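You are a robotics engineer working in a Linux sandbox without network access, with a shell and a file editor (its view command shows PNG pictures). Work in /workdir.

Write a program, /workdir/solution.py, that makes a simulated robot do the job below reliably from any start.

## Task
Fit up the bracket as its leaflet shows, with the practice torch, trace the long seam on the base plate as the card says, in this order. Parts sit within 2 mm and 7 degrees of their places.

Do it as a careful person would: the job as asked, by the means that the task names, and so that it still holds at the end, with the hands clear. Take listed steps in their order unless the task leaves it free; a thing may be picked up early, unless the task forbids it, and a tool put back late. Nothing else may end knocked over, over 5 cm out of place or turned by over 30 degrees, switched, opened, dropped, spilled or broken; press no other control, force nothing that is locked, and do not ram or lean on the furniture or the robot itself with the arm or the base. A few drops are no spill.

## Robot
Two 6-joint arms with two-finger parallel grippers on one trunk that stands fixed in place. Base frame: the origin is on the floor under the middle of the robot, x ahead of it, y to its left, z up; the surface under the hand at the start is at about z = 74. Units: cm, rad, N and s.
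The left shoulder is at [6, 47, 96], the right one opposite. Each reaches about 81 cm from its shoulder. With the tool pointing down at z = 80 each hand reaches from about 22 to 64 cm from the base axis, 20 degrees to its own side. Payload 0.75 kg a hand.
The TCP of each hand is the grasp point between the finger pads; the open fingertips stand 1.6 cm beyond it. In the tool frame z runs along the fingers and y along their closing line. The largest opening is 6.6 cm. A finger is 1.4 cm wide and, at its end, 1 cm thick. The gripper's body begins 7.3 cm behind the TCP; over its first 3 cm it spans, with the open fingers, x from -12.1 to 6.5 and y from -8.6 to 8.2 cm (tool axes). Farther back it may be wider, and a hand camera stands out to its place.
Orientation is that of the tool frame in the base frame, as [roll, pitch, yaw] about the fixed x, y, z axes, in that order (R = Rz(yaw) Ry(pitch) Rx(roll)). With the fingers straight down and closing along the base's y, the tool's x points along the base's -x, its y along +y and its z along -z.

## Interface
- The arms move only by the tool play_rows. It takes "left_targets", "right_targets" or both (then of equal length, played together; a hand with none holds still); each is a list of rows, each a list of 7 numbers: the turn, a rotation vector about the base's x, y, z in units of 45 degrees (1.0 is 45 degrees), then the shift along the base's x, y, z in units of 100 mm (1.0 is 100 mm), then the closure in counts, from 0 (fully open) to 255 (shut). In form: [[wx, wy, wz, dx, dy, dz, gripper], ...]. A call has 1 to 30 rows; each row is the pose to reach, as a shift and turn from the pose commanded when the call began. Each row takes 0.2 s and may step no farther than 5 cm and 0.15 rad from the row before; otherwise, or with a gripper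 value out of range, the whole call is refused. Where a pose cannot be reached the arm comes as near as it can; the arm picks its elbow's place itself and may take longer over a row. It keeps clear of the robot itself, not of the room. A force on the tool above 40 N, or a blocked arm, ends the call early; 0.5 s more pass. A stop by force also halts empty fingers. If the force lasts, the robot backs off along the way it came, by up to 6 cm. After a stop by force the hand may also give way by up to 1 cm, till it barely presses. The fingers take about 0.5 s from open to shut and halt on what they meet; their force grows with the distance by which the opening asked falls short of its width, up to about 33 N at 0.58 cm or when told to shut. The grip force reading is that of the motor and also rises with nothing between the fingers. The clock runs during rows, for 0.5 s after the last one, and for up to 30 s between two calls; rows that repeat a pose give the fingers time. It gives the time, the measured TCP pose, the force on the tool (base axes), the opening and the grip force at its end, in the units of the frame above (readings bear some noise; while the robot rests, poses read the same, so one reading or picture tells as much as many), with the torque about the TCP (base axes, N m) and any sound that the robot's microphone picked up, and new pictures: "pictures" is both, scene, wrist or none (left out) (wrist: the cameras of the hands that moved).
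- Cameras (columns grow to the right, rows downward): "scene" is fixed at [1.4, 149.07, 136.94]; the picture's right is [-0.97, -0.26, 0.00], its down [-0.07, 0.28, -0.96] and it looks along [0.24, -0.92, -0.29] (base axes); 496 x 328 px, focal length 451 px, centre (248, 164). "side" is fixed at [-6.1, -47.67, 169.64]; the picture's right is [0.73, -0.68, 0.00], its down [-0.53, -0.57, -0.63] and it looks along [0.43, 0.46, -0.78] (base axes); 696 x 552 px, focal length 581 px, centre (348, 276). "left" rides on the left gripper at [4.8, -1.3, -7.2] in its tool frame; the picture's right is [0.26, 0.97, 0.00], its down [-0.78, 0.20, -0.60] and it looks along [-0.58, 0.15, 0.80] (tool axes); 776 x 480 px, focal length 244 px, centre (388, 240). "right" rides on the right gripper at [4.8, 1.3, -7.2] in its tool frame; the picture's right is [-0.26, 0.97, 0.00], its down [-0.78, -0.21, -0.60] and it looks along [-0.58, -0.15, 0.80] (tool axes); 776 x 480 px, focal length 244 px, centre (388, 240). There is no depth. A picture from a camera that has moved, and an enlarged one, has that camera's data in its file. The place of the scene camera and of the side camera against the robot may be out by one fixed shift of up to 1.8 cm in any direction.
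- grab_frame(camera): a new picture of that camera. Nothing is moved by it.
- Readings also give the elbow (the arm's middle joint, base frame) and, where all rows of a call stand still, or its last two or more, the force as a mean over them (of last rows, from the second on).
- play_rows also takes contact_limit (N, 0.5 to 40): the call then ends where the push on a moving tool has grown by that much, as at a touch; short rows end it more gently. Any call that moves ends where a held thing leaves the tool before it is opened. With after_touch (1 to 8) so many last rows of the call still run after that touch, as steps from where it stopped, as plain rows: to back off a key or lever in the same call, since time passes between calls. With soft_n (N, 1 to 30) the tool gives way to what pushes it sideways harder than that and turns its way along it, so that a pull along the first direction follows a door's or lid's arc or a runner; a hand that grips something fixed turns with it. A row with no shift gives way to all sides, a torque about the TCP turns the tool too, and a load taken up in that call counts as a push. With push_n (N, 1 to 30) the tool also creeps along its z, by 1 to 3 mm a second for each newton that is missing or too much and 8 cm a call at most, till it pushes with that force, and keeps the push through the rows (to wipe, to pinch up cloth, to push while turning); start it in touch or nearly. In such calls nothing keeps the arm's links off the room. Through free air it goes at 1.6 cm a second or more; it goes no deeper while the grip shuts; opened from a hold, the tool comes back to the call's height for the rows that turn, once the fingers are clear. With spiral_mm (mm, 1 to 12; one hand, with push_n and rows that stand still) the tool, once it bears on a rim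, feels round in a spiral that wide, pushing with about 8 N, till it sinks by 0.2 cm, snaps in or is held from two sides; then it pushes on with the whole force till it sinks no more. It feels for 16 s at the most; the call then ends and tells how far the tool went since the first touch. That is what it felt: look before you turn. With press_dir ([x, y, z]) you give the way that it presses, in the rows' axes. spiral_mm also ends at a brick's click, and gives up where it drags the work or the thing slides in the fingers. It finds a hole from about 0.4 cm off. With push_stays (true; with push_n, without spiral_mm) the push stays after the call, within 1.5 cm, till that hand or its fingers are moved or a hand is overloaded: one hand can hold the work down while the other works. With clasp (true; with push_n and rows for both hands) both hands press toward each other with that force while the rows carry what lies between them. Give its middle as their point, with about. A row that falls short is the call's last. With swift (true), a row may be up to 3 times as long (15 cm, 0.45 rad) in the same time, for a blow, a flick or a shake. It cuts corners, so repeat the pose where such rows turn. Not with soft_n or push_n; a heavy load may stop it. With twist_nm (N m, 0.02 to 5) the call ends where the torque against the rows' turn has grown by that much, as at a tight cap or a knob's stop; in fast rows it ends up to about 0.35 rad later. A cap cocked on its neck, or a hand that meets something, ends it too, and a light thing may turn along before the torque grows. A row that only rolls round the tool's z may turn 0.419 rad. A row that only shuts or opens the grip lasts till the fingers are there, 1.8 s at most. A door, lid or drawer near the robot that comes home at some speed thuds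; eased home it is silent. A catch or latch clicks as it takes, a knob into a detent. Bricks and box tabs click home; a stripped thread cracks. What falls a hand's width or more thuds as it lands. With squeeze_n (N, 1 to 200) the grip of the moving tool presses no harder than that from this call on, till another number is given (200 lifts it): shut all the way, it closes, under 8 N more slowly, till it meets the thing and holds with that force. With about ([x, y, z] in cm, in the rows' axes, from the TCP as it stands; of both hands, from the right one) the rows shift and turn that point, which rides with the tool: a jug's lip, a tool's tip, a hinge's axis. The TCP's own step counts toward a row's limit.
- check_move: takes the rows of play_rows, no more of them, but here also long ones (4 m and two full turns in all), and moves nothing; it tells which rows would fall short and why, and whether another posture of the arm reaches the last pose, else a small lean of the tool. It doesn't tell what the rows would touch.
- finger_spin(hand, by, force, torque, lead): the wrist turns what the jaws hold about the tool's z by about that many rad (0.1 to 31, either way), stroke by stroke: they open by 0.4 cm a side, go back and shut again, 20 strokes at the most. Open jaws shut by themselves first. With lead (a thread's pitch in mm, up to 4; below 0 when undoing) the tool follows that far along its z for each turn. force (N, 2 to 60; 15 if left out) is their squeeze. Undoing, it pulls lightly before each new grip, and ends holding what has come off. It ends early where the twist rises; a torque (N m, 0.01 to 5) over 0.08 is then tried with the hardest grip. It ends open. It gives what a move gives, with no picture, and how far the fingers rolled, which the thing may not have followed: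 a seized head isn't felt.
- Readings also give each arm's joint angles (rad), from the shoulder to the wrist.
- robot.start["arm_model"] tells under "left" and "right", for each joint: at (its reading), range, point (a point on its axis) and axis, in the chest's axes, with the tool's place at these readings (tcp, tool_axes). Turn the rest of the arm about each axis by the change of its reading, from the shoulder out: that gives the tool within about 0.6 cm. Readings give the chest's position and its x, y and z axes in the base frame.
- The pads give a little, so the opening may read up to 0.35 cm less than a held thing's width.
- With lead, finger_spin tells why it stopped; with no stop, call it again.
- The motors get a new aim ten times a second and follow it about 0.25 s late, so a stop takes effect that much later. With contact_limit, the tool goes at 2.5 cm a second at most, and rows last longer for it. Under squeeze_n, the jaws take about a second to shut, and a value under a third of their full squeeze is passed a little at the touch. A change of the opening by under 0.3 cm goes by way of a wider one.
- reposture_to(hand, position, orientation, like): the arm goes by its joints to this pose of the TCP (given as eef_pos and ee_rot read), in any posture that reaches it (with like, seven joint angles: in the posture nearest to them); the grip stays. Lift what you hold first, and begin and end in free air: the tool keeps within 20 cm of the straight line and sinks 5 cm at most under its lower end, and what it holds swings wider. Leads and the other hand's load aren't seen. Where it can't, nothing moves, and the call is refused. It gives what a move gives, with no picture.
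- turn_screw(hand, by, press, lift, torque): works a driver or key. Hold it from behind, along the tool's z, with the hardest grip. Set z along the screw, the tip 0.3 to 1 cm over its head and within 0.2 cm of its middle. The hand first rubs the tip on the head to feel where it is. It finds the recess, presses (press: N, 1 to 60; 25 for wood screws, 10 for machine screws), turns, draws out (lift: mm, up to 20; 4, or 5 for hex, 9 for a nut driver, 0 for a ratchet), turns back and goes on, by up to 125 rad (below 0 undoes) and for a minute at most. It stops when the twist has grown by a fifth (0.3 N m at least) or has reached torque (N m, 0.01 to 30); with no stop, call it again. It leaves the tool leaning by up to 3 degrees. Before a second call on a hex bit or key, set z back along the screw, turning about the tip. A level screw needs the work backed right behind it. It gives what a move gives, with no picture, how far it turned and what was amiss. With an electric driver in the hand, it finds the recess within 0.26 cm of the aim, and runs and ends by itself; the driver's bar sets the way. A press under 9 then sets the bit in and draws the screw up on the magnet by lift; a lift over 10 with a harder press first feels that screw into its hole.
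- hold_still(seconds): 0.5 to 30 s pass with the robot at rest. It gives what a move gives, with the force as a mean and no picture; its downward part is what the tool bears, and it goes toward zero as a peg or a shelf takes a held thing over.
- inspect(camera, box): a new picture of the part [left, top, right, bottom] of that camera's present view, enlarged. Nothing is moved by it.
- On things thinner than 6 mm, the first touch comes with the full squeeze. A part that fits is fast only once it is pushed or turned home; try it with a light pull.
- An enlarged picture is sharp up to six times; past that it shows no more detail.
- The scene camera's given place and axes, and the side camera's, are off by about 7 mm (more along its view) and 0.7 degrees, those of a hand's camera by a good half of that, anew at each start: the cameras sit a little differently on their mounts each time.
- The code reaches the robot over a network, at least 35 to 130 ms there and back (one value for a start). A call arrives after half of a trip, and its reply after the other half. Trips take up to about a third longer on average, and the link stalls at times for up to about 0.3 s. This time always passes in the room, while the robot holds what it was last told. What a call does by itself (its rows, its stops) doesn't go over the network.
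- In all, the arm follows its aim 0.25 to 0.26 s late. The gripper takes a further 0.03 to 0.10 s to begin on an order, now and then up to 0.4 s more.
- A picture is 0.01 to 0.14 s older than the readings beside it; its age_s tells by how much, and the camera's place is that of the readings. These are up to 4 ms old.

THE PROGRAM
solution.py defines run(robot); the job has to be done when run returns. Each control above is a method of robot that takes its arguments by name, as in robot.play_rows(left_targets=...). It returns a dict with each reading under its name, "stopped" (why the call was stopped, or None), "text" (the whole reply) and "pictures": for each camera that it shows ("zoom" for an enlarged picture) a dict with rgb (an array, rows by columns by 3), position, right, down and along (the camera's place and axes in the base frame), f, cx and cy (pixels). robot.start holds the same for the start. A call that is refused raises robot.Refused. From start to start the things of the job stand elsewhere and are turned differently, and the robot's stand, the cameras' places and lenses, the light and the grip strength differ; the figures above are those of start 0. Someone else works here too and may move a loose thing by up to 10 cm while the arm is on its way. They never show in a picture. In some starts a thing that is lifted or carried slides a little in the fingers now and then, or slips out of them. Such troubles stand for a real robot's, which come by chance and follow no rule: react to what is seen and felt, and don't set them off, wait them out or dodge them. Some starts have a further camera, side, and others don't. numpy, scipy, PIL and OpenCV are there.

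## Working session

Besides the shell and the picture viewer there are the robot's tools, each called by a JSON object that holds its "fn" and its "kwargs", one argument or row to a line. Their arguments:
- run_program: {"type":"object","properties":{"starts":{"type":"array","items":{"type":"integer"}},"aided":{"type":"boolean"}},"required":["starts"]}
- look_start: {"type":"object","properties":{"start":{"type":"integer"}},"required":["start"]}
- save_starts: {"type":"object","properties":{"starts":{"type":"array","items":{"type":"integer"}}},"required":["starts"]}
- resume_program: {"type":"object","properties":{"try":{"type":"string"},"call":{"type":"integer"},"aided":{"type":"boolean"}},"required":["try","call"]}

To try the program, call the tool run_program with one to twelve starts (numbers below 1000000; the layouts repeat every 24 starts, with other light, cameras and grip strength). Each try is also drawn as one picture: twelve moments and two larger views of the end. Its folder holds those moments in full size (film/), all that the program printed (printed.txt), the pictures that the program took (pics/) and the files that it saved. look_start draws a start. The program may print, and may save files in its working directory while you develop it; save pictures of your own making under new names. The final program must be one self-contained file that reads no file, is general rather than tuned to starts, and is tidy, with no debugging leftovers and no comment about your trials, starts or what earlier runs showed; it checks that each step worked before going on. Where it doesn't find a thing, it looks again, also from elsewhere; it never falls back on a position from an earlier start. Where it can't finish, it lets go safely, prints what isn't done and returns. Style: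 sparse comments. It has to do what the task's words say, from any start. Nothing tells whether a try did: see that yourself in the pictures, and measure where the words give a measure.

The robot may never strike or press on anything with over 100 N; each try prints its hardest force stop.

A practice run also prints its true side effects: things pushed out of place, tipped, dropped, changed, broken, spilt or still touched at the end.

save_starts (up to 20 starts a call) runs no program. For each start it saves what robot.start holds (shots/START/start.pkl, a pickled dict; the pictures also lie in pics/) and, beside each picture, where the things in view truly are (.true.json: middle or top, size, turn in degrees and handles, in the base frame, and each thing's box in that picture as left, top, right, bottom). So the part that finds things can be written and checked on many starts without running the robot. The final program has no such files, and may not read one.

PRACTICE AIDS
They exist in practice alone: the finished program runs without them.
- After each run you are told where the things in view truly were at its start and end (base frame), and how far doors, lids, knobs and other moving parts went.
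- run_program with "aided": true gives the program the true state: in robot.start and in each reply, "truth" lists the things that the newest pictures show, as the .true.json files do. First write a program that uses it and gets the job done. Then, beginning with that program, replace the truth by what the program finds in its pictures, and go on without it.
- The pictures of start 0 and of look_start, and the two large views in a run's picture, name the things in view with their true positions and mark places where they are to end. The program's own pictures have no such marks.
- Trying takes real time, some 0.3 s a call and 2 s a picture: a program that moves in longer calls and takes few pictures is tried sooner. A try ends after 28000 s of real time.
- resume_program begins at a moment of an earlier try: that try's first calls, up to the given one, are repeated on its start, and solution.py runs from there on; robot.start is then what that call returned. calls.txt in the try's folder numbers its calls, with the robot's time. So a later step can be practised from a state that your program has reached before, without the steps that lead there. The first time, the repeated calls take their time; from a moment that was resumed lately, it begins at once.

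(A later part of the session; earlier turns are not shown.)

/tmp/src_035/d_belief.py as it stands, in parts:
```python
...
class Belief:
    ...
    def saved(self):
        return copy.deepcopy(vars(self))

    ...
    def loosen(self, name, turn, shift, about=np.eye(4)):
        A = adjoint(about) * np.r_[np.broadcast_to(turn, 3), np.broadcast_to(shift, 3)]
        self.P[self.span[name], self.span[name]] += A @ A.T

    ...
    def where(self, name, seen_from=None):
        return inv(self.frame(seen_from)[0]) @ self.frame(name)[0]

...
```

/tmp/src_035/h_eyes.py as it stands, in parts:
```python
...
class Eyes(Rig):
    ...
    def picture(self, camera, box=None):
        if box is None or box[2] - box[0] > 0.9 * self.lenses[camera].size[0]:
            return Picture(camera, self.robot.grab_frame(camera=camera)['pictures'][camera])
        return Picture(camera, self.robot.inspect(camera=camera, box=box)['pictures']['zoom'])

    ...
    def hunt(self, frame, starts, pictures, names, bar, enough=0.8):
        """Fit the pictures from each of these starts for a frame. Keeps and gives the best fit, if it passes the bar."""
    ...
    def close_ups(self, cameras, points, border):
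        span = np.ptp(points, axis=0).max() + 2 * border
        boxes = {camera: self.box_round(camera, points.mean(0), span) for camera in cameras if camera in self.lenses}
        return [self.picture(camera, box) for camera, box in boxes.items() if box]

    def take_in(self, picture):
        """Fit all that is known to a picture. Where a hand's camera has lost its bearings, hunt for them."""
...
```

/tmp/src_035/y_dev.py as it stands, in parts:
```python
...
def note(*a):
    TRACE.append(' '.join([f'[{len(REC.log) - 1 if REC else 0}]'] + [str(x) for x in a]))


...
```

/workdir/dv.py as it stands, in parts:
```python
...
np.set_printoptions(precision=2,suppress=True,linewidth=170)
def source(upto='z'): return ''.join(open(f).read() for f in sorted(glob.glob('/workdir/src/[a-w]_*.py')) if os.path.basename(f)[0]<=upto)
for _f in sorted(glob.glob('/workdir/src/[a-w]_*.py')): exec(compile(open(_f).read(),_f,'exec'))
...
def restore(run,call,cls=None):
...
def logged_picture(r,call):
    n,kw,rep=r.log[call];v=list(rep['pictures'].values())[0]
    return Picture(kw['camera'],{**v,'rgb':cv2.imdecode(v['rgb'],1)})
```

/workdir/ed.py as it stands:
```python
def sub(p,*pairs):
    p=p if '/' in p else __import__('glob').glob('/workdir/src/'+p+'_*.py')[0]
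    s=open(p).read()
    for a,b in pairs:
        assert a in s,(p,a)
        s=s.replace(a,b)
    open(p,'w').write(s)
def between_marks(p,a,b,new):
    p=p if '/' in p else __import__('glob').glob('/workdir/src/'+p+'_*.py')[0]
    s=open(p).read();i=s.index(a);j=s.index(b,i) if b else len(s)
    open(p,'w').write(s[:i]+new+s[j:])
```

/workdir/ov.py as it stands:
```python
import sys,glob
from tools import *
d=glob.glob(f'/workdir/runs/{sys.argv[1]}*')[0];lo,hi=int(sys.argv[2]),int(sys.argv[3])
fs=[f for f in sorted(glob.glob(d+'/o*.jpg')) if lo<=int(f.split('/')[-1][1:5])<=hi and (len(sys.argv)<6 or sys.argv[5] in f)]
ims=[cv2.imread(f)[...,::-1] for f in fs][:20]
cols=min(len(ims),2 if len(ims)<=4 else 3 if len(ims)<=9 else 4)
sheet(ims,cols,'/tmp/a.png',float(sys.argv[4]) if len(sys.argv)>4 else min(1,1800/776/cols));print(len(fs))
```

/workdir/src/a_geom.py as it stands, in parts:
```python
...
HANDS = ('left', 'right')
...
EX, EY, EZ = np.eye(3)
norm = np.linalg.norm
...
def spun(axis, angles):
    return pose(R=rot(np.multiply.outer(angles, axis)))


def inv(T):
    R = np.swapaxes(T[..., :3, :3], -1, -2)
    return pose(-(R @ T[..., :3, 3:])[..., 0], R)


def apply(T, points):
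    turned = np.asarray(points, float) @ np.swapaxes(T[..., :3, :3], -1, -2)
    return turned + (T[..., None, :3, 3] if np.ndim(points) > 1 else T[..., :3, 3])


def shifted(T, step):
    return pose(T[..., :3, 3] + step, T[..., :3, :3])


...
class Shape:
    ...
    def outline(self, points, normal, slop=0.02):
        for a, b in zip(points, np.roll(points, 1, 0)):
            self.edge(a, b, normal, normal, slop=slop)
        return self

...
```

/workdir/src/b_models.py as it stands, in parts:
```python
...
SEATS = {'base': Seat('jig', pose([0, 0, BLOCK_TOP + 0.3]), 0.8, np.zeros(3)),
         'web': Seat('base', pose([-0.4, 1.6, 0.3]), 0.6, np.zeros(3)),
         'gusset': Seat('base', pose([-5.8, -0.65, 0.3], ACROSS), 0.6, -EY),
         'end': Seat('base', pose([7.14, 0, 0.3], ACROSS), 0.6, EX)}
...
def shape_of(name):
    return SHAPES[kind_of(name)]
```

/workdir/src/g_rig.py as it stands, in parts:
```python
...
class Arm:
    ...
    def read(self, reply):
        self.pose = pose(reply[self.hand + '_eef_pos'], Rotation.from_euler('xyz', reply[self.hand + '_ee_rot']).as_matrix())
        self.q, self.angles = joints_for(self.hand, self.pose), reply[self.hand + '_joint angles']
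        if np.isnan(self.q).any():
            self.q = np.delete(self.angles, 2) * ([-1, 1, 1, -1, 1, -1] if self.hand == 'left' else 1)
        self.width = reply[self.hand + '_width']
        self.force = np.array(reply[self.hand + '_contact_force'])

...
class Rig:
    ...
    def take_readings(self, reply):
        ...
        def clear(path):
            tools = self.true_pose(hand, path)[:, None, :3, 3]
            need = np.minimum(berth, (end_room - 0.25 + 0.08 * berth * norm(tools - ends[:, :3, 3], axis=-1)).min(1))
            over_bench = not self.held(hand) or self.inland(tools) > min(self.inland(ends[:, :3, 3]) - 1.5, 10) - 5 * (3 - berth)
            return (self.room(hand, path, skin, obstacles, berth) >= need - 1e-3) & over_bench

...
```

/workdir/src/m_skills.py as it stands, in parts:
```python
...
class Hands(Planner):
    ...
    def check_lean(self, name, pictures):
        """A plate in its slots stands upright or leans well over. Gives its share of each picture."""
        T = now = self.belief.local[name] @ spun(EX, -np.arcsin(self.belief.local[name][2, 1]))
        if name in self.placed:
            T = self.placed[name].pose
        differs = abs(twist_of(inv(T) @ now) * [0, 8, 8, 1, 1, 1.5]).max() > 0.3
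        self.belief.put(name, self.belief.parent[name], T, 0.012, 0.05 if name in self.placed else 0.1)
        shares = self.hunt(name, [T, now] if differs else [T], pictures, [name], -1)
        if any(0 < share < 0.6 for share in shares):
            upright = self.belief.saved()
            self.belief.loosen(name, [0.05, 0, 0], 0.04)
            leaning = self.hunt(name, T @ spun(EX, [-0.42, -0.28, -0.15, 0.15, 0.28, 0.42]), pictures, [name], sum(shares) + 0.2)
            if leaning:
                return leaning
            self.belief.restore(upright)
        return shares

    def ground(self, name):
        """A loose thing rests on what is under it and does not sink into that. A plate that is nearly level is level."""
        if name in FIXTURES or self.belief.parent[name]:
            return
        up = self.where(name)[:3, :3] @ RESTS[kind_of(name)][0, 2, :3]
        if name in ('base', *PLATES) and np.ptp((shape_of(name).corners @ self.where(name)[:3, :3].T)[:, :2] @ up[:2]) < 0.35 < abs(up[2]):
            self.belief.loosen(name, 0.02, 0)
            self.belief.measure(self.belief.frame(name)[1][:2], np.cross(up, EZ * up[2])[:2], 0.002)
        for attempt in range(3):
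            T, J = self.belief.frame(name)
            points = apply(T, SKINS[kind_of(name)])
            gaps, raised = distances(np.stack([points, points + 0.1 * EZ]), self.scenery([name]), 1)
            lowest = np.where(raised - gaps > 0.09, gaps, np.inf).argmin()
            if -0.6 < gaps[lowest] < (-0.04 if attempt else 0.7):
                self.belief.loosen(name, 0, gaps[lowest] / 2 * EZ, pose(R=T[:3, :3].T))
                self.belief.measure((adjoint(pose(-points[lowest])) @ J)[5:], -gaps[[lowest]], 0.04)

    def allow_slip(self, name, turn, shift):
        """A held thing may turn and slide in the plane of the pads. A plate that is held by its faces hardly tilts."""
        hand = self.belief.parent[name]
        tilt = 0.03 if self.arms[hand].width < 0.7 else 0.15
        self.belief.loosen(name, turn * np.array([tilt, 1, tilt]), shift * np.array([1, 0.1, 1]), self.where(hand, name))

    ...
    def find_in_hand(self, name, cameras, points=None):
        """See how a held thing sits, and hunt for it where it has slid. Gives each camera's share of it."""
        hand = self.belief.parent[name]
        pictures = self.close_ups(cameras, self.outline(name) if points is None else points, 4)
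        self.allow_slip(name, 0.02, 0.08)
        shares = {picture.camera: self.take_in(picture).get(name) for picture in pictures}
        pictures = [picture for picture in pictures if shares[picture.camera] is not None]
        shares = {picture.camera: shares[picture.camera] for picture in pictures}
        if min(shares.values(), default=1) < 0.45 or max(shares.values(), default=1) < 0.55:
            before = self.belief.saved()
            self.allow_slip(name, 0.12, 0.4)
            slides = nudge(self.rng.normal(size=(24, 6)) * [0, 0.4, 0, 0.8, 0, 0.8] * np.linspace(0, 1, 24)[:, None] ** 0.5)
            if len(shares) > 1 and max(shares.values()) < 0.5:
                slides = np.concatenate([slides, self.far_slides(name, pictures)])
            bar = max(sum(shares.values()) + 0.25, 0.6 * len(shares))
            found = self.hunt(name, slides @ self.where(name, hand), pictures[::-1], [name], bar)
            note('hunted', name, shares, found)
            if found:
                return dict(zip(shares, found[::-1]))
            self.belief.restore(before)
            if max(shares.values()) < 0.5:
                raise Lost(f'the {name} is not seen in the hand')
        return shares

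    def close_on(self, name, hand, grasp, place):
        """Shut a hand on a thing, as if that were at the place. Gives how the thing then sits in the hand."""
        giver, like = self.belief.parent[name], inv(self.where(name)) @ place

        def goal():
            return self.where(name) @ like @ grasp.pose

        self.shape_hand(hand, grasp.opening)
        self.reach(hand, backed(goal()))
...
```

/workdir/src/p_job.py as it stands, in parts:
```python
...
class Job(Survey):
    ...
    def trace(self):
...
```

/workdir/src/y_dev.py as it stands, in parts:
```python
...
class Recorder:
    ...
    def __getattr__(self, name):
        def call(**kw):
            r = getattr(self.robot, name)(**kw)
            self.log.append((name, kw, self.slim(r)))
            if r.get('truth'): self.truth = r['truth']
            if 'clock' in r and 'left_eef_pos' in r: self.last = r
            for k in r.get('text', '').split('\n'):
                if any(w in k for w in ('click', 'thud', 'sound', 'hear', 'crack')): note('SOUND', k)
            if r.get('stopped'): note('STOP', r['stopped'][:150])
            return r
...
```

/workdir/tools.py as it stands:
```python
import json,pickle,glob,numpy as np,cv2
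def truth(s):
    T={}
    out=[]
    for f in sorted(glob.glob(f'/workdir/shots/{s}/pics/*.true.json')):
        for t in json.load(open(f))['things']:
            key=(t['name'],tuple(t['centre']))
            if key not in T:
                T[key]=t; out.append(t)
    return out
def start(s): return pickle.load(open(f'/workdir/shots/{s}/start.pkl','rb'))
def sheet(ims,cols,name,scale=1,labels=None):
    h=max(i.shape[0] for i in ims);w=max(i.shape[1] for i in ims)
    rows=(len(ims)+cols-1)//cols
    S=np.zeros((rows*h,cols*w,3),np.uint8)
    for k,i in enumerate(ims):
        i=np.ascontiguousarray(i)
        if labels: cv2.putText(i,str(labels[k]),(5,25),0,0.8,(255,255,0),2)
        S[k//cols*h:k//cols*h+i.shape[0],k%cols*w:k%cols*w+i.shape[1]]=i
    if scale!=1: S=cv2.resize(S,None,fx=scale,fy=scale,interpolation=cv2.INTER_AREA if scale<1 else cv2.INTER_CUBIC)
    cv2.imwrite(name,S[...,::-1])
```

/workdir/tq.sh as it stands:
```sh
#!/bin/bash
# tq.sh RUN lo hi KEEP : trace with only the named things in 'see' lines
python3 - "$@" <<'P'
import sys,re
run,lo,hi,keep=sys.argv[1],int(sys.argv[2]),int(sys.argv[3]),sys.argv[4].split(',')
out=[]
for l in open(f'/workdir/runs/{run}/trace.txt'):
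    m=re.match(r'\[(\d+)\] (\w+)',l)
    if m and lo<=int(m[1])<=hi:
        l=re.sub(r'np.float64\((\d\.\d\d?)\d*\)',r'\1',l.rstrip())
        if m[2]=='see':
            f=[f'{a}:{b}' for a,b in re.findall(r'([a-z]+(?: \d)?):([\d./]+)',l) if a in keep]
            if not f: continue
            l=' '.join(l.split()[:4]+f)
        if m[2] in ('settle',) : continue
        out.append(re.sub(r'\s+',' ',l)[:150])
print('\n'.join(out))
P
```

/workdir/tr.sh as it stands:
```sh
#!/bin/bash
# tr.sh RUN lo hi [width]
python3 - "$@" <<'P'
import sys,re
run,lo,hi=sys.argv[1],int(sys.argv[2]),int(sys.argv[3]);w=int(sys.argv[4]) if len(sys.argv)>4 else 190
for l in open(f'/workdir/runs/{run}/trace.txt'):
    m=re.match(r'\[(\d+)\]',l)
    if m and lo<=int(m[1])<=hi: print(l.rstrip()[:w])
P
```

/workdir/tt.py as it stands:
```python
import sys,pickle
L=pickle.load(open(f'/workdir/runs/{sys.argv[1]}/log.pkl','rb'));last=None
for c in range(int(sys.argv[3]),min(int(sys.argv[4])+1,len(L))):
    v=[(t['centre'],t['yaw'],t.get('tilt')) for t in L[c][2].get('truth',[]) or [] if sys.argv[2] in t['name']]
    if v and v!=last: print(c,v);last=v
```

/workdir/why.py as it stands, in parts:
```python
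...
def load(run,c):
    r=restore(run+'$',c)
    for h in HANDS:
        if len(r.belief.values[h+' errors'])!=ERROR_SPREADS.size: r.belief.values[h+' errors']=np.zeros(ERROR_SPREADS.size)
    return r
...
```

```bash
cd /workdir; cat > /tmp/e1.py <<'P'
import sys;sys.path.insert(0,'/workdir')
from ed import *
between_marks('m',"        if any(0 < share < 0.6 for share in shares):\n            upright","    def ground(",'''        leaning, riding = T @ spun(EX, [-0.42, -0.28, -0.15, 0.15, 0.28, 0.42]), [shifted(T, SEATS[name].depth * EZ)]
        for starts, turn, shift, margin in ((leaning, [0.05, 0, 0], 0.04, 0.2), (riding, 0.03, [0.25, 0.15, 0.1], MARGIN)):
            if any(0 < share < 0.62 for share in shares):
                before = self.belief.saved()
                self.belief.loosen(name, turn, shift)
                better = self.hunt(name, starts, pictures, [name], sum(shares) + margin)
                note('askew', shares, better)
                if better:
                    shares = better
                else:
                    self.belief.restore(before)
        return shares

''')
sub('m',('"""A plate in its slots stands upright or leans well over. Gives its share of each picture."""','"""A plate at its slots stands upright, leans well over or rides on its tabs. Gives its share of each picture."""'))
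P
cp -r src /tmp/src_039; python3 /tmp/e1.py
cat > /tmp/t2.py <<'P'
import sys;sys.path.insert(0,'/workdir')
import dv,re;from dv import *
notes=[]
dv.note=lambda *a: notes.append(a)
dv.MARGIN=-9
TN={'web':'web','gusset':'gusset','end':'end'}
for d in sorted(glob.glob('/workdir/runs/03[459]*'))[int(sys.argv[1])::2]:
    run=d.split('/')[-1];todo=[]
    for l in open(d+'/trace.txt'):
        m=re.match(r"\[(\d+)\] hunt (web|gusset|end) \['\w+'\] \[([\d. ]+)\] ",l)
        if m and (int(m[1]),m[2]) not in todo and any(0<float(x)<0.62 for x in m[3].split()): todo.append((int(m[1]),m[2]))
    out=[]
    for c,n in todo[:8]:
        try: r=restore(run+'$',c)
        except Exception as e: continue
        if n not in r.placed: continue
        cs=[]
        k=c
        while r.log[k][0] in('inspect','grab_frame') and r.log[k][1]['camera'] not in [r.log[j][1]['camera'] for j in cs]: cs.insert(0,k);k-=1
        pics=[logged_picture(r,k) for k in cs]
        r.belief.local[n]=r.placed[n].pose
        notes.clear();r.check_lean(n,pics)
        tr=[t for k in range(c,c-30,-1) for t in r.log[k][2].get('truth') or [] if TN[n] in t['name']][:1]
        if len(notes)>1: out.append(f"{n[0]}{c}:{sum(notes[-1][2])-sum(notes[-1][1]):+.2f}(z{tr[0]['centre'][2]},h{r.where(n,'base')[2,3]:.1f})")
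    print(run,' '.join(out),flush=True)
P
(python3 /tmp/t2.py 0 > /tmp/o0 2>&1 &  python3 /tmp/t2.py 1 > /tmp/o1 2>&1; wait); cat /tmp/o0 /tmp/o1
```

```text
034_start101 w375:+0.05(z80.1,h0.5)
034_start107 
034_start109 
034_start111 
034_start99 
035_start112 
035_start114 
035_start117 
035_start119 
035_start121 
039_start115 w404:+0.12(z80.7,h0.9) w515:+0.69(z80.7,h0.9) w580:+0.55(z80.7,h0.8) w624:+0.11(z80.7,h0.9) w655:+0.35(z80.7,h0.9) w670:+0.36(z80.7,h0.8)
039_start119 
034_start105 g383:-0.08(z79.7,h0.4)
034_start108 
034_start110 
034_start97 
035_start110 
035_start113 
035_start115 
035_start118 
035_start120 
039_start114 
039_start116 
```

```bash
cd /workdir; cat > /tmp/e1.py <<'P'
import sys;sys.path.insert(0,'/workdir')
from ed import *
sub('m',("MARGIN","0.1"),("                note('askew', shares, better)\n",""),
("""        pictures = self.close_ups(cameras, self.outline(name) if points is None else points, 4)
        self.allow_slip(name, 0.02, 0.08)
        shares = {picture.camera: self.take_in(picture).get(name) for picture in pictures}
""","""        pictures = self.close_ups(cameras, self.outline(name) if points is None else points, 4)
        # A hand sees a plate that it pinches only edge on, so there the other cameras have the first word.
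        edge_on = self.arms[hand].width < 0.7 and len(pictures) > 1
        self.allow_slip(name, 0.02, 0.2 if edge_on else 0.08)
        shares = {picture.camera: self.take_in(picture).get(name) for picture in pictures[edge_on:] + pictures[:edge_on]}
"""),
("if min(shares.values(), default=1) < 0.45 or max(","if min(shares.values(), default=1) < 0.45 + 0.1 * edge_on or max("),
("bar = max(sum(shares.values()) + 0.25, 0.6 * len(shares))","bar = max(sum(shares.values()) + 0.25 - 0.1 * edge_on, 0.6 * len(shares))"))
P
python3 /tmp/e1.py; grep -n "def take_readings" -A32 src/g_rig.py; grep -n "find_in_hand(" src/*.py
```

```text
59:    def take_readings(self, reply):
60-        self.heard += [line for line in reply['text'].splitlines() if line.startswith('heard')]
61-        for hand, arm in self.arms.items():
62-            before, wobble = arm.q, self.wobble(hand)
63-            arm.read(reply)
64-            keep = self.likeness(before, arm.q) if (before != arm.q).any() else np.ones(6)
65-            F, F_before = (tool_error(hand, q, np.eye(ERROR_SPREADS.size)).T for q in (arm.q, before))
66-            self.belief.fix(hand, None, arm.pose @ nudge(F @ self.belief.values[hand + ' errors'] + keep * wobble))
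67-            self.belief.rewrite(hand, self.error_map(hand, keep, F - keep[:, None] * F_before))
68-            self.belief.loosen(hand, *np.sqrt(1 - keep[2:4] ** 2) * WOBBLE)
69-            for k in (-1, 1):
70-                self.belief.fix(f'{hand} finger {k}', hand, pose(EY * k * arm.width / 2))
71-
72-    @staticmethod
73-    def likeness(a, b):
74-        return np.exp(-norm(a - b, axis=-1)[..., None] / 0.8) * np.repeat([0.88, 0.99], 3)
75-
76-    def wobble(self, hand):
77-        """What is known of the tool's error here, beyond what its parameters tell."""
78-        arm = self.arms[hand]
79-        return twist_of(inv(arm.pose) @ self.where(hand)) - tool_error(hand, arm.q, self.belief.values[hand + ' errors'])
80-
81-    def error_at(self, hand, q):
82-        wobble = self.likeness(q, self.arms[hand].q) * self.wobble(hand)
83-        return nudge(tool_error(hand, q, self.belief.values[hand + ' errors']) + wobble)
84-
85-    def true_pose(self, hand, q):
86-        return tool_at(hand, q) @ self.error_at(hand, q)
87-
88-    def joints(self, hand, T, rounds=2):
89-        """The readings at which the tool truly is at these poses."""
90-        shape, T = T.shape[:-2], T.reshape(-1, 4, 4)
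91-        q = joints_for(hand, T @ inv(self.error_at(hand, self.arms[hand].q)))
src/m_skills.py:126:    def find_in_hand(self, name, cameras, points=None):
src/m_skills.py:162:            if self.find_in_hand(name, [giver, hand]).get(hand, 1) < 0.45:
src/m_skills.py:207:        self.find_in_hand(name, [hand, giver])
src/m_skills.py:351:            self.find_in_hand(name, [hand, other(hand)])
src/m_skills.py:402:        self.find_in_hand(name, cameras)
src/m_skills.py:408:            if self.find_in_hand(name, cameras[:2]).get(other(hand), 0) < 0.5 or attempt in (2, 4):
src/m_skills.py:411:                self.find_in_hand(name, cameras[:2])
src/m_skills.py:414:            self.find_in_hand(name, cameras[:2])
src/p_job.py:74:            self.find_in_hand('torch', cameras, apply(self.where('torch'), [TIP, TIP - 5 * NOZZLE]))
```

```bash
cd /workdir; cat > /tmp/t3.py <<'P'
import sys;sys.path.insert(0,'/workdir')
import dv,re;from dv import *
dv.note=lambda *a:None
if sys.argv[1]=='old':
    s=open('/tmp/src_039/m_skills.py').read();i=s.index('    def find_in_hand');j=s.index('    def close_on')
    import textwrap;exec(textwrap.dedent(s[i:j]),dv.__dict__);Hands.find_in_hand=dv.find_in_hand
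H={'web':80.1,'gusset':79.7,'end':80.4};E=[]
for d in sorted(glob.glob('/workdir/runs/03[459]*')):
    run=d.split('/')[-1];step=None;jobs=[]
    for l in open(d+'/trace.txt'):
        m=re.match(r"\[(\d+)\] (\w+) ?(.*)",l)
        if not m: continue
        if m[2]=='STEP': step=m[3];start=None
        if m[2]=='plan' and ' finish ' in l and step in H: start=int(m[1])
        if m[2]=='down' and step in H and start: jobs.append((step,start,int(m[1])));start=None
    out=[]
    for n,a,b in jobs:
        r=restore(run+'$',a);hand=r.belief.parent[n];k=a+1;res=[]
        if hand not in HANDS: continue
        while k<=b:
            if r.log[k][0] in('inspect','grab_frame'):
                cs=[]
                while k<=b and r.log[k][0] in('inspect','grab_frame') and r.log[k][1]['camera'] not in [r.log[j][1]['camera'] for j in cs]: cs.append(k);k+=1
                pics=[logged_picture(r,j) for j in cs]
                if len(pics)==1 or pics[0].camera!=hand:
                    for p in pics: r.take_in(p)
                else:
                    r.close_ups=lambda *x:pics
                    try: sh=r.find_in_hand(n,[])
                    except Lost: sh={}
                    tr={t['name']:t['centre'] for j in cs for t in r.log[j][2].get('truth') or []}
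                    tz=[v[2] for t,v in tr.items() if n in t]
                    if tz:
                        T=r.where(n,'base');c=shape_of(n).corners;mid=(c.max(0)+c.min(0))/2
                        e=(apply(T,mid)-apply(SEATS[n].pose,mid))[2]-(tz[0]-H[n]);res.append(e);E.append(e)
            else:
                if 'left_eef_pos' in r.log[k][2]: r.take_readings(r.log[k][2])
                k+=1
        if res and max(map(abs,res))>0.16: out.append(f'{n[0]}{a}{np.array(res)}')
    if out: print(run,' '.join(out),flush=True)
print(len(E),np.mean(E),np.std(E))
P
(python3 /tmp/t3.py old > /tmp/o0 2>&1 &  python3 /tmp/t3.py new > /tmp/o1 2>&1; wait); cat /tmp/o0; echo NEW; cat /tmp/o1
```

```text
Still running in the background as job /tmp/bash_jobs.1000/1d6923adcda1 (pid 5900).
```

```bash
cd /workdir; ./tq.sh 039_start116 236 282 "pin 0,pin 1" | cut -c1-140; python3 tt.py 039_start116 pin 240 280
```

```text
[238] grip left 3.2 -> 3.25 F[-0.4 -0.5 -1.3]
[239] slide left miss [ 0.14 0.08 -0.13] F[ 2.1 -0.2 -0.5]
[241] see right x1.8 pin 0:0.92/0.05
[241] see left x2.1 pin 0:0.91/0.13 pin 1:0.93/0.27
[241] plan pin 0 8.6 lay right w1.8 c2.0 z[-0.87 0. -0.5 ] p[1.13 0. 2.06] (26.8s)
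[243] travel left [ 33.9 40.17 110.01] tilt 18 q[-0.25 -0.45 1.9 0. 1.35 0. ]
[244] travel right [ 35.71 -24.49 79. ] tilt 30 q[ 0.93 0.53 1.9 -0.65 1.01 -0.75]
[246] watch left dist 24
[248] see right x1.8 pin 0:0.91/0.06
[248] see left x3.3 pin 0:0.81/0.07
[249] slide right miss [-0.04 0.08 -0.09] F[-0.1 0.2 -1.3]
[250] slide right miss [ 0.13 -0.01 0.12] F[0. 1.1 1. ]
[250] sink 0 0.18 [0. 1.1 1. ]
[251] slide right miss [ 0.02 -0.14 0.01] F[-0.8 -1.6 3.5]
[251] sink 0 -0.15 [-0.8 -1.6 3.5]
[252] slide right miss [ 0.03 -0.07 0.04] F[-0.4 -3. 2.6]
[252] sink 0 -0.16 [-0.4 -3. 2.6]
[254] grip right 2.3 -> 2.34 F[-0.7 0.4 -0.5]
[255] slide right miss [ 0.06 -0.03 0.03] F[-0.9 0.3 -1.6]
[258] see right x2.4 pin 0:0.90/0.30
[258] see left x3.2 pin 0:0.81/0.06
[258] plan pin 0 2.9 pick right w1.8 c2.0 z[-0.87 0. -0.5 ] p[1.13 0. 2.06] (10.4s)
[259] grip right 3.4 -> 3.42 F[0.2 0.7 0.3]
[261] travel left [ 33.97 40.06 110.1 ] tilt 18 q[-0.25 -0.45 1.9 0. 1.35 0. ]
[262] travel right [ 33.17 -19.74 79.54] tilt 30 q[ 1.04 0.58 1.78 -0.58 1.11 -0.72]
[263] see right x2.3 pin 0:0.86/0.05
[263] hunt right ['torch'] None [ 0.25 -0.43 -0.87]
[264] slide right miss [0.14 0.5 0.94] F[-3.2 1. 13.7]
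[265] see right x2.2 pin 0:0.93/0.01
[265] hunt right ['torch'] None [ 0.27 -0.42 -0.87]
[272] STOP stopped in row 5 (right hand): the force on the tool passed its limit at 45 N (the readings are from after the stop); the command
[272] slide right miss [0.24 1.04 2.47] F[2. 0.2 3.6]
[274] slide right miss [0.04 0.06 0.12] F[ 0. 1.2 -0.4]
[274] TROUBLE Trouble('the right hand touched something on its way to the pin 0')
[275] grip left 6.6 -> 6.58 F[ 0.3 -0.2 -0.9]
[276] travel left [ 23.07 8.26 114.29] tilt 24 q[-1.31 0.03 1.3 0.3 1.49 -0.58]
[277] grip right 6.6 -> 6.6 F[-0.2 1.2 0.1]
[279] travel right [ 24.67 -17.91 113.83] tilt 21 q[ 1.19 -0.17 1.55 -0.36 1.55 0.71]
240 [([56.6, -33.7, 77.6], 142.0, 0), ([38.5, -1.3, 89.0], 127.0, 37)]
242 [([56.6, -33.7, 77.6], 142.0, 0), ([38.5, -1.3, 89.1], 127.0, 37)]
243 [([56.6, -33.7, 77.6], 142.0, 0), ([38.5, -1.3, 89.1], 126.0, 37)]
244 [([56.6, -33.7, 77.6], 142.0, 0), ([35.0, -23.2, 77.9], -143.0, 92)]
249 [([56.6, -33.7, 77.6], 142.0, 0), ([35.0, -23.2, 75.3], -146.0, 91)]
250 [([56.6, -33.7, 77.6], 142.0, 0), ([35.2, -23.3, 75.1], -146.0, 91)]
251 [([56.6, -33.7, 77.6], 142.0, 0), ([35.1, -23.4, 74.9], -160.0, 88)]
252 [([56.6, -33.7, 77.6], 142.0, 0), ([35.1, -23.3, 74.9], -163.0, 87)]
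253 [([56.6, -33.7, 77.6], 142.0, 0), ([35.1, -23.3, 74.9], -164.0, 87)]
254 [([56.6, -33.7, 77.6], 142.0, 0), ([35.3, -23.1, 74.9], -150.0, 90)]
```

```bash
cat /tmp/bash_jobs.1000/1d6923adcda1/stdout; cd /workdir; ./tr.sh 039_start116 262 274 260 | cut -c1-230; python3 - <<'P'
import pickle,numpy as np
L=pickle.load(open('/workdir/runs/039_start116/log.pkl','rb'))
for c in range(262,275):
    r=L[c][2]
    if 'right_eef_pos' in r: print(c,L[c][0],r['right_eef_pos'],r['right_contact_force'],len(L[c][1].get('right_targets',[])),L[c][1].get('contact_limit'))
print([(t['name'],t['centre'],t['yaw']) for t in L[265][2]['truth']])
P
python3 ov.py 039_start116 263 265 0.7
```

```text
034_start101 w337[-0.52 -0.55 -0.13]
034_start110 g369[ 1.1   1.02 -0.04]
039_start115 w376[-0.46 -0.63 -0.64]
204 0.007829952899603683 0.14246896007977994
NEW
034_start110 g369[ 1.08  0.82 -0.04]
039_start115 w376[-0.51 -0.64 -0.03]
039_start116 g410[1.27 0.01 0.07]
204 0.024227331037058555 0.14523327736216518
[262] travel right [ 33.17 -19.74  79.54] tilt 30 q[ 1.04  0.58  1.78 -0.58  1.11 -0.72]
[263] see right x2.3 torch:0.12/0.02 pin 0:0.86/0.05
[263] hunt right ['torch'] None [ 0.25 -0.43 -0.87]
[264] slide right miss [0.14 0.5  0.94] F[-3.2  1.  13.7]
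[265] see right x2.2 torch:0.10/0.01 pin 0:0.93/0.01
[265] hunt right ['torch'] None [ 0.27 -0.42 -0.87]
[271] settle right left 0.644
[272] STOP stopped in row 5 (right hand): the force on the tool passed its limit at 45 N (the readings are from after the stop); the commanded pose is now the me
[272] slide right miss [0.24 1.04 2.47] F[2.  0.2 3.6]
[274] slide right miss [0.04 0.06 0.12] F[ 0.   1.2 -0.4]
[274] TROUBLE Trouble('the right hand touched something on its way to the pin 0')
262 play_rows [33.91, -19.08, 79.98] [-0.8, -0.3, -0.7] 11 None
264 play_rows [34.59, -19.48, 78.95] [-3.2, 1.0, 13.7] 6 None
266 play_rows [34.66, -19.48, 78.9] [-3.8, 1.5, 16.5] 6 None
267 play_rows [34.65, -19.49, 78.9] [-4.6, -0.2, 21.1] 6 None
268 play_rows [34.65, -19.52, 78.92] [-3.4, 0.6, 19.4] 6 None
269 play_rows [34.65, -19.52, 78.91] [-4.3, 2.0, 20.1] 6 None
270 play_rows [34.66, -19.52, 78.91] [-4.4, 3.4, 19.5] 6 None
271 play_rows [34.65, -19.53, 78.91] [-4.6, 2.4, 19.4] 6 None
272 play_rows [35.14, -19.7, 78.9] [2.0, 0.2, 3.6] 9 18
273 reposture_to [35.09, -19.65, 78.93] [0.4, 0.4, 0.4] 0 None
274 play_rows [33.89, -19.03, 80.02] [0.0, 1.2, -0.4] 5 None
[('base plate', [56.7, -24.0, 77.1], -90.0), ('web plate', [42.1, -10.1, 77.3], -30.0), ('small gusset', [48.6, 8.5, 77.5], -6.0), ('end plate', [48.3, 2.1, 78.2], -6.0), ('red lock pin', [56.6, -33.7, 77.6], 142.0), ('red lock pin', [35.3, -23.1, 74.9], -150.0), ('practice torch', [39.2, -26.9, 75.5], -166.0), ('cream parts board', [46.7, 5.5, 75.7], -96.0)]
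2
```

View /tmp/a.png

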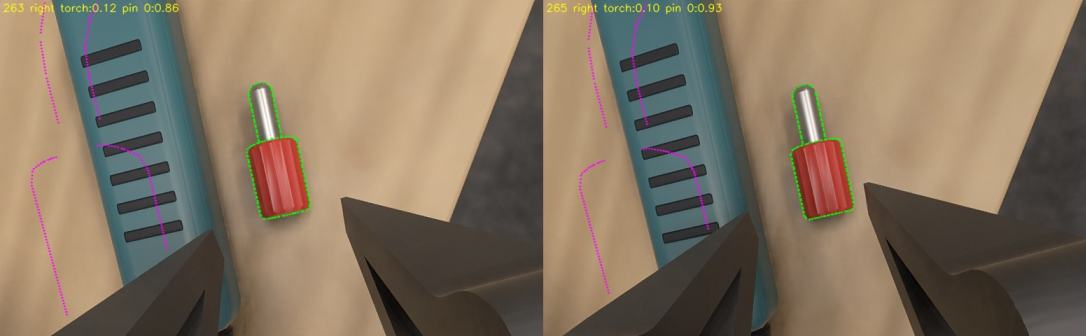

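```bash
cd /workdir; python3 tt.py 039_start116 torch 0 280; cat > /tmp/sh.py <<'P'
import glob,re
for d in sorted(glob.glob('/workdir/runs/03[459]*')):
    out=[]
    for l in open(d+'/trace.txt'):
        m=re.match(r'\[(\d+)\] see (\w+) x[\d.]+ (.*)',l)
        if not m: continue
        f=re.findall(r'([a-z]+(?: \d)?):([\d.]+)/',m[3])
        if len(f)>1 and max(float(b) for a,b in f)>0.7:
            out+=[f'{m[1]}{m[2][0]}:{a}' for a,b in f if a in('torch','base','web','end','gusset') and float(b)<0.22]
    print(d.split('/')[-1][:3]+d.split('start')[-1].rjust(4),len(out),' '.join(out)[:150])
P
python3 /tmp/sh.py; sed -n 1,58p src/g_rig.py; sed -n 100,215p src/g_rig.py
```

```text
0 [([52.3, -31.7, 78.0], 109.0, 96)]
53 [([52.3, -31.7, 78.0], 109.0, 96), ([84.3, -42.6, 87.3], -92.0, 0)]
59 [([52.3, -31.7, 78.0], 111.0, 96), ([84.3, -42.6, 87.3], -92.0, 0)]
60 [([52.3, -31.7, 81.3], 114.0, 95), ([84.3, -42.6, 87.3], -92.0, 0)]
62 [([38.4, -21.0, 78.4], 39.0, 90)]
63 [([38.4, -21.0, 78.4], 34.0, 90)]
64 [([38.4, -21.0, 78.5], 30.0, 90)]
65 [([38.4, -21.0, 78.5], 29.0, 90)]
67 [([38.3, -21.0, 76.1], 49.0, 90)]
68 [([38.3, -20.9, 75.8], 29.0, 91)]
69 [([38.3, -20.9, 75.6], 30.0, 91)]
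71 [([38.3, -20.9, 75.6], 27.0, 91)]
72 [([38.3, -20.9, 75.5], -130.0, 90)]
108 [([38.3, -20.9, 75.5], -130.0, 90), ([84.3, -42.6, 87.3], -92.0, 0)]
135 [([38.3, -20.9, 75.5], -130.0, 90)]
137 [([38.3, -20.9, 75.5], -130.0, 90), ([84.3, -42.6, 87.3], -92.0, 0)]
178 [([38.3, -20.9, 75.5], -130.0, 90)]
262 [([39.0, -26.9, 75.5], -130.0, 90)]
264 [([39.2, -26.9, 75.5], -164.0, 90)]
265 [([39.2, -26.9, 75.5], -166.0, 90)]
266 [([39.3, -26.9, 75.5], -163.0, 90)]
268 [([39.3, -26.9, 75.5], -161.0, 90)]
270 [([39.3, -26.9, 75.5], -160.0, 90)]
271 [([39.3, -26.9, 75.5], -161.0, 90)]
272 [([39.8, -27.1, 75.4], -151.0, 86)]
273 [([39.8, -27.1, 75.5], -143.0, 90)]
274 [([39.8, -27.0, 75.5], -131.0, 90)]
034 101 34 143r:torch 156r:base 167r:torch 167r:base 178l:torch 181l:torch 191l:torch 200r:torch 203r:torch 203s:torch 207r:torch 214r:torch 219r:torch 227r:torc
034 105 3 305l:web 487r:torch 490r:torch
034 107 0 
034 108 1 392s:end
034 109 0 
034 110 6 60l:base 203l:web 206r:web 206s:web 379r:gusset 388r:gusset
034 111 0 
034  97 0 
034  99 2 348l:torch 350l:torch
035 110 0 
035 112 1 393r:torch
035 113 0 
035 114 37 379r:gusset 379l:web 383l:web 383l:gusset 387r:web 387l:web 387l:gusset 391r:web 391l:web 394r:web 394l:web 398l:web 405l:web 405l:gusset 408r:gusset 
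035 115 1 421r:web
035 117 1 173r:torch
035 118 0 
035 119 2 646l:end 861l:end
035 120 0 
035 121 0 
039 114 0 
039 115 9 460l:torch 473l:torch 560l:torch 580l:web 777r:torch 918l:web 921l:web 952r:gusset 983l:web
039 116 7 200r:web 263r:torch 265r:torch 285l:torch 285r:torch 285s:torch 420l:gusset
039 119 0 


# ---------------------------------------------------------------- moving the arms

class Arm:
    """One arm's readings, and the lead that its commands need over its sticking joints."""

    def __init__(self, hand, reply):
        self.hand, self.closure, self.bias, self.sure = hand, 0, np.zeros(6), False
        self.read(reply)
        self.aim = self.q

    def read(self, reply):
        self.pose = pose(reply[self.hand + '_eef_pos'], Rotation.from_euler('xyz', reply[self.hand + '_ee_rot']).as_matrix())
        self.q, self.angles = joints_for(self.hand, self.pose), reply[self.hand + '_joint angles']
        if np.isnan(self.q).any():
            self.q = np.delete(self.angles, 2) * ([-1, 1, 1, -1, 1, -1] if self.hand == 'left' else 1)
        self.width = reply[self.hand + '_width']
        self.force = np.array(reply[self.hand + '_contact_force'])

    def aims_for(self, path, rest, weight):
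        """Joint commands, a row each, for a path. At rest they lie amid the friction, where the joints do not creep."""
        path = np.vstack([[self.q] * 3, path] + [path[-1]] * 3 * rest)
        recent = (path[3:] - path[:-3]) / 3 + path[3:] - path[2:-1]
        aims = [self.aim]
        for aim in path[3:] + joint_lag(self.hand, path[3:], np.tanh(recent / 0.0005), weight) + self.bias:
            shift, turn = gap(*tool_at(self.hand, [aim, aims[-1]]))
            aims.extend(np.linspace(aims[-1], aim, int(max(shift / 4.5, turn / 0.12)) + 2)[1:])
        return np.array(aims[1:])

    def stopped_on(self, aims, why):
        """Work out where a stop left the command."""
        if "row's line" in why:
            row = int(why.split(' row ')[1].split()[0])
            self.aim = np.vstack([self.aim, aims])[row - 1:row + 1].mean(0)
        else:
            self.aim, self.sure = self.q, False


class Rig:
    def __init__(self, robot):
        self.robot, self.belief, self.rng = robot, Belief(), np.random.default_rng(0)
        self.arms = {hand: Arm(hand, robot.start) for hand in HANDS}
        self.things, self.last_seen, self.hints, self.heard = [], {}, {}, []
        self.where = self.belief.where
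        for hand, arm in self.arms.items():
            self.belief.unknowns(hand + ' errors', ERROR_SPREADS.size)
            self.belief.put(hand, None, arm.pose, *WOBBLE)
            self.belief.rewrite(hand, self.error_map(hand, 1, tool_error(hand, arm.q, np.eye(ERROR_SPREADS.size)).T))
            for q in USUAL_POSTURES * ([-1, 1, 1, -1, 1, -1] if hand == 'left' else 1):
                self.belief.measure(self.error_map(hand, 0, tool_error(hand, q, np.eye(ERROR_SPREADS.size)).T)[3:], np.zeros(3), 0.8)
        self.take_readings(robot.start)

    def error_map(self, hand, keep, F):
        J = np.zeros((6, len(self.belief.P)))
        J[:, self.belief.span[hand]], J[:, self.belief.span[hand + ' errors']] = keep * np.eye(6), F
        return J

    def forget(self, name):
        """Count a thing as missing, and note where it was last."""
        self.things.remove(name)
        self.last_seen[name] = self.hints[name] = apply(self.where(name), shape_of(name).corners.mean(0)) * [1, 1, 0] + (TABLE + 2) * EZ
        for thing in [name] + [child for child in self.things if self.belief.parent[child] == name]:
            self.belief.attach(thing, None)

    def lose(self, name):
        self.forget(name)
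        raise Lost(f'the {name} is not where it was')

    def check_hold(self, hand, why=''):
        name = self.held(hand)
        if name and (self.arms[hand].width < 0.12 or 'left the tool' in why):
            self.lose(name)

    def weight(self, hand):
        return WEIGHT[kind_of(self.held(hand))] if self.held(hand) else 0

    def inland(self, points):
        """How far points (..., N, 3) stay inside the free part of the bench, which lies round the jig."""
        places = points[..., :2] - self.where('jig')[:2, 3]
        return np.minimum(places - BENCH[0], BENCH[1] - places).min((-1, -2))

    def scenery(self, skip=()):
        return [(STAND, np.eye(4))] + [(shape_of(name), self.where(name)) for name in self.things
                                      if name not in skip and self.belief.parent[name] not in HANDS]

    def arm_bulk(self, hand, skip=(), q=None):
        arm, load = self.arms[hand], self.held(hand)
        T, q = (self.where(hand), arm.q) if q is None else (self.true_pose(hand, q), q)
        bulk = hand_bulk(hand, T, arm.width) + [(LIMB, part) for part in limbs(hand, q)]
        return bulk + ([(shape_of(load), T @ self.where(load, hand))] if load and load not in skip else [])

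    def obstacles(self, hand, skip=()):
        return self.scenery(skip) + self.arm_bulk(other(hand), skip)

    def skin(self, hand):
        load, skin = self.held(hand), hand_skin(hand, self.arms[hand].width)
        return np.vstack([skin, apply(self.where(load, hand), SKINS[kind_of(load)])]) if load else skin

    def room(self, hand, q, skin, obstacles, most=2.5, floor=TABLE):
        """The least clearance of hand and forearm in each of the postures (N, 6)."""
        if len(q) > 400:
            return np.concatenate([self.room(hand, part, skin, obstacles, most, floor) for part in np.array_split(q, 2)])
        T, forearm = self.true_pose(hand, q), limbs(hand, q)[1]
        points = np.concatenate([apply(T, skin), apply(forearm, FOREARM_SKIN)], 1)
        own = apply(inv(forearm) @ T, skin[norm(skin[:, :2], axis=1) > 6])
        own = norm(own - np.clip(own[..., 2:], 0, 26) * EZ, axis=-1) - 3
        doubt = np.r_[ramp(-skin[:, 2], 2, 8) * 0.4, np.zeros(len(FOREARM_SKIN))]
        return np.minimum((distances(points, obstacles, most + 0.4, floor) - doubt).min(1), own.min(1, initial=most) * 3)

    def play(self, hand, path, rest=True, push=0, learn=False, **options):
        """Follow joint readings, one a row, bearing down with the push (N). Gives the last reply."""
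        arm = self.arms[hand]
        if not arm.sure:
            self.restate(hand)
        aims = arm.aims_for(path, rest, self.weight(hand) - push)
        for part in np.array_split(aims, len(aims) // 25 + 1):
            start, poses = tool_at(hand, arm.aim), tool_at(hand, part)
            rows = np.c_[rotvec(poses[:, :3, :3] @ start[:3, :3].T) / (np.pi / 4), (poses[:, :3, 3] - start[:3, 3]) / 10,
                         np.full(len(poses), arm.closure)]
            reply = self.robot.play_rows(**{hand + '_targets': rows.tolist()}, **options)
            self.take_readings(reply)
            if reply['stopped']:
                arm.stopped_on(part, reply['stopped'])
                self.check_hold(hand, reply['stopped'])
                return reply
            arm.aim = part[-1]
        if rest or learn:
            arm.bias = np.clip(arm.bias + 0.4 * (path[-1] - arm.q), -0.012, 0.012)
        return reply

    def restate(self, hand):
        """Rows count from the commanded pose, which no reading gives: command it outright, where the robot lets it."""
        arm = self.arms[hand]
        aim = arm.q + joint_lag(hand, arm.q, 0, self.weight(hand))
        T = tool_at(hand, aim)
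        try:
            self.take_readings(self.robot.reposture_to(
                hand=hand, position=T[:3, 3].tolist(), like=list(arm.angles),
                orientation=Rotation.from_matrix(T[:3, :3]).as_euler('xyz').tolist()))
        except self.robot.Refused:
            return
        arm.aim, arm.bias, arm.sure = aim, np.zeros(6), True

    def line(self, hand, start, goal, step=1.0):
        shift, turn = gap(start, goal)
        return self.joints(hand, between(start, goal, int(max(shift, turn * 25) / step) + 1))

    def slide(self, hand, goal, step=1.0, point=FINGERTIPS, **options):
        """Move the tool in a straight line."""
        path = self.line(hand, self.where(hand), goal, step)
        if leeway(path).min() < -0.1:
            raise Trouble(f'the {hand} hand cannot reach there')
        return self.play(hand, sparing(hand, self.arms[hand].q, path, self.weight(hand), point), **options)

    def settle(self, hand, goal, point=FINGERTIPS, tolerance=0.05, upright=0.4, turn=None, tries=6):
        """Creep till that point of the tool is where the goal puts it, its height counting by `upright`."""
        arm, weights, turn = self.arms[hand], np.array([2, 2, 2, 1, 1, upright]), turn or 0.015 + tolerance / 20
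        for attempt in range(tries + 1):
            T = self.where(hand)
            miss = np.r_[rotvec(goal[:3, :3] @ T[:3, :3].T), apply(goal, point) - apply(T, point)]
            if attempt == tries or (norm((miss * weights)[3:]) < tolerance and norm(miss[:3]) < turn):
                return norm((miss * weights)[3:])
            J = jacobian(hand, arm.q, point)
            for used in ([3, 4, 5], [0, 3, 4, 5], [0, 2, 3, 4, 5], range(6)):
                step = np.zeros(6)
                step[used] = np.linalg.lstsq(J[:, used] * weights[:, None], miss * weights, rcond=1e-3)[0]
                left = (miss - J @ step) * weights
                if norm(left[3:]) < 0.6 * tolerance and norm(left[:3]) < min(0.02, 1.4 * turn):
                    break
            path = np.linspace(arm.q, arm.q + step, int(norm(miss[3:]) / 0.6 + norm(miss[:3]) / 0.04) + 2)[1:]
            self.play(hand, sparing(hand, arm.q, path, self.weight(hand), point))

    def grip(self, hand, opening, **options):
```

```bash
cd /workdir; cat > /tmp/t3.py <<'P'
import sys;sys.path.insert(0,'/workdir')
import dv,re;from dv import *
dv.note=lambda *a:None
Y=float(sys.argv[1])
H={'web':80.1,'gusset':79.7,'end':80.4};E=[];F=[];D=[]
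for d in sorted(glob.glob('/workdir/runs/03[459]*')):
    run=d.split('/')[-1];step=None;jobs=[];first=None;wait=False
    for l in open(d+'/trace.txt'):
        m=re.match(r"\[(\d+)\] (\w+) ?(.*)",l)
        if not m: continue
        if m[2]=='STEP': step=m[3];start=None
        if m[2]=='grip' and ' 0.0 ' in l: wait=True
        if m[2]=='see' and wait: first=int(m[1]);wait=False
        if m[2]=='plan' and ' finish ' in l and step in H: start=first
        if m[2]=='down' and step in H and start: jobs.append((step,start,int(m[1]),float(l.split(']')[2].split()[0])));start=None
    out=[]
    for n,a,b,h in jobs:
        r=restore(run+'$',a);hand=r.belief.parent[n];k=a;res=[]
        if hand not in HANDS or r.arms[hand].width>0.7: continue
        r.belief.loosen(n,0,[0,Y,0],r.where(hand,n));p0=r.where(n,hand)[:3,3];dr=None
        while k<=b:
            if r.log[k][0] in('inspect','grab_frame'):
                cs=[]
                while k<=b and r.log[k][0] in('inspect','grab_frame') and r.log[k][1]['camera'] not in [r.log[j][1]['camera'] for j in cs]: cs.append(k);k+=1
                pics=[logged_picture(r,j) for j in cs]
                if len(pics)==1 or pics[0].camera!=hand or k<a+6:
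                    for p in pics: r.take_in(p)
                else:
                    if dr is None: dr=r.where(n,hand)[:3,3]
                    r.close_ups=lambda *x:pics
                    try: sh=r.find_in_hand(n,[])
                    except Lost: sh={}
                    tr={t['name']:t['centre'] for j in cs for t in r.log[j][2].get('truth') or []}
                    tz=[v[2] for t,v in tr.items() if n in t]
                    if tz:
                        T=r.where(n,'base');c=shape_of(n).corners;mid=(c.max(0)+c.min(0))/2
                        e=(apply(T,mid)-apply(SEATS[n].pose,mid))[2]-(tz[0]-H[n]);res.append(e);E.append(e)
            else:
                if 'left_eef_pos' in r.log[k][2]: r.take_readings(r.log[k][2])
                k+=1
        if dr is not None: D.append(norm(dr-r.where(n,hand)[:3,3]))
        if h<0.25 and run!='039_start115': F.append((inv(SEATS[n].pose)@r.where(n,'base'))[:2,3])
        if res and max(map(abs,res))>0.16: out.append(f'{n[0]}{a}{np.array(res)}')
    if out: print(run,' '.join(out),flush=True)
print(len(E),np.median(np.abs(E)),'final xy rms',np.sqrt(np.mean(np.square(F),0))*10,'own-only err',np.percentile(D,[50,90,100]))
P
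(python3 /tmp/t3.py 0 > /tmp/o0 2>&1 &  python3 /tmp/t3.py 0.06 > /tmp/o1 2>&1; wait); cat /tmp/o0; echo NEW; cat /tmp/o1
```

```text
Still running in the background as job /tmp/bash_jobs.1000/3ce97f11b58b (pid 6101).
```

```bash
cat /tmp/bash_jobs.1000/3ce97f11b58b/stdout
```

```text
034_start110 g369[ 1.04  0.99 -0.04] g369[ 1.04  0.99 -0.04 -0.02 -0.04  0.05 -0.03  0.01 -0.02 -0.03 -0.05  0.06  0.04 -0.04 -0.02 -0.   -0.05]
194 0.027812103135742117 final xy rms [0.6  0.48] own-only err [0.13 0.45 1.5 ]
NEW
034_start110 g369[ 1.04  0.64 -0.04] g369[ 1.04  0.64 -0.04 -0.02 -0.04  0.05 -0.06 -0.01 -0.03 -0.04 -0.05  0.06  0.04 -0.06 -0.03 -0.   -0.05]
194 0.02948347388141004 final xy rms [0.61 0.47] own-only err [0.12 0.47 1.49]
```

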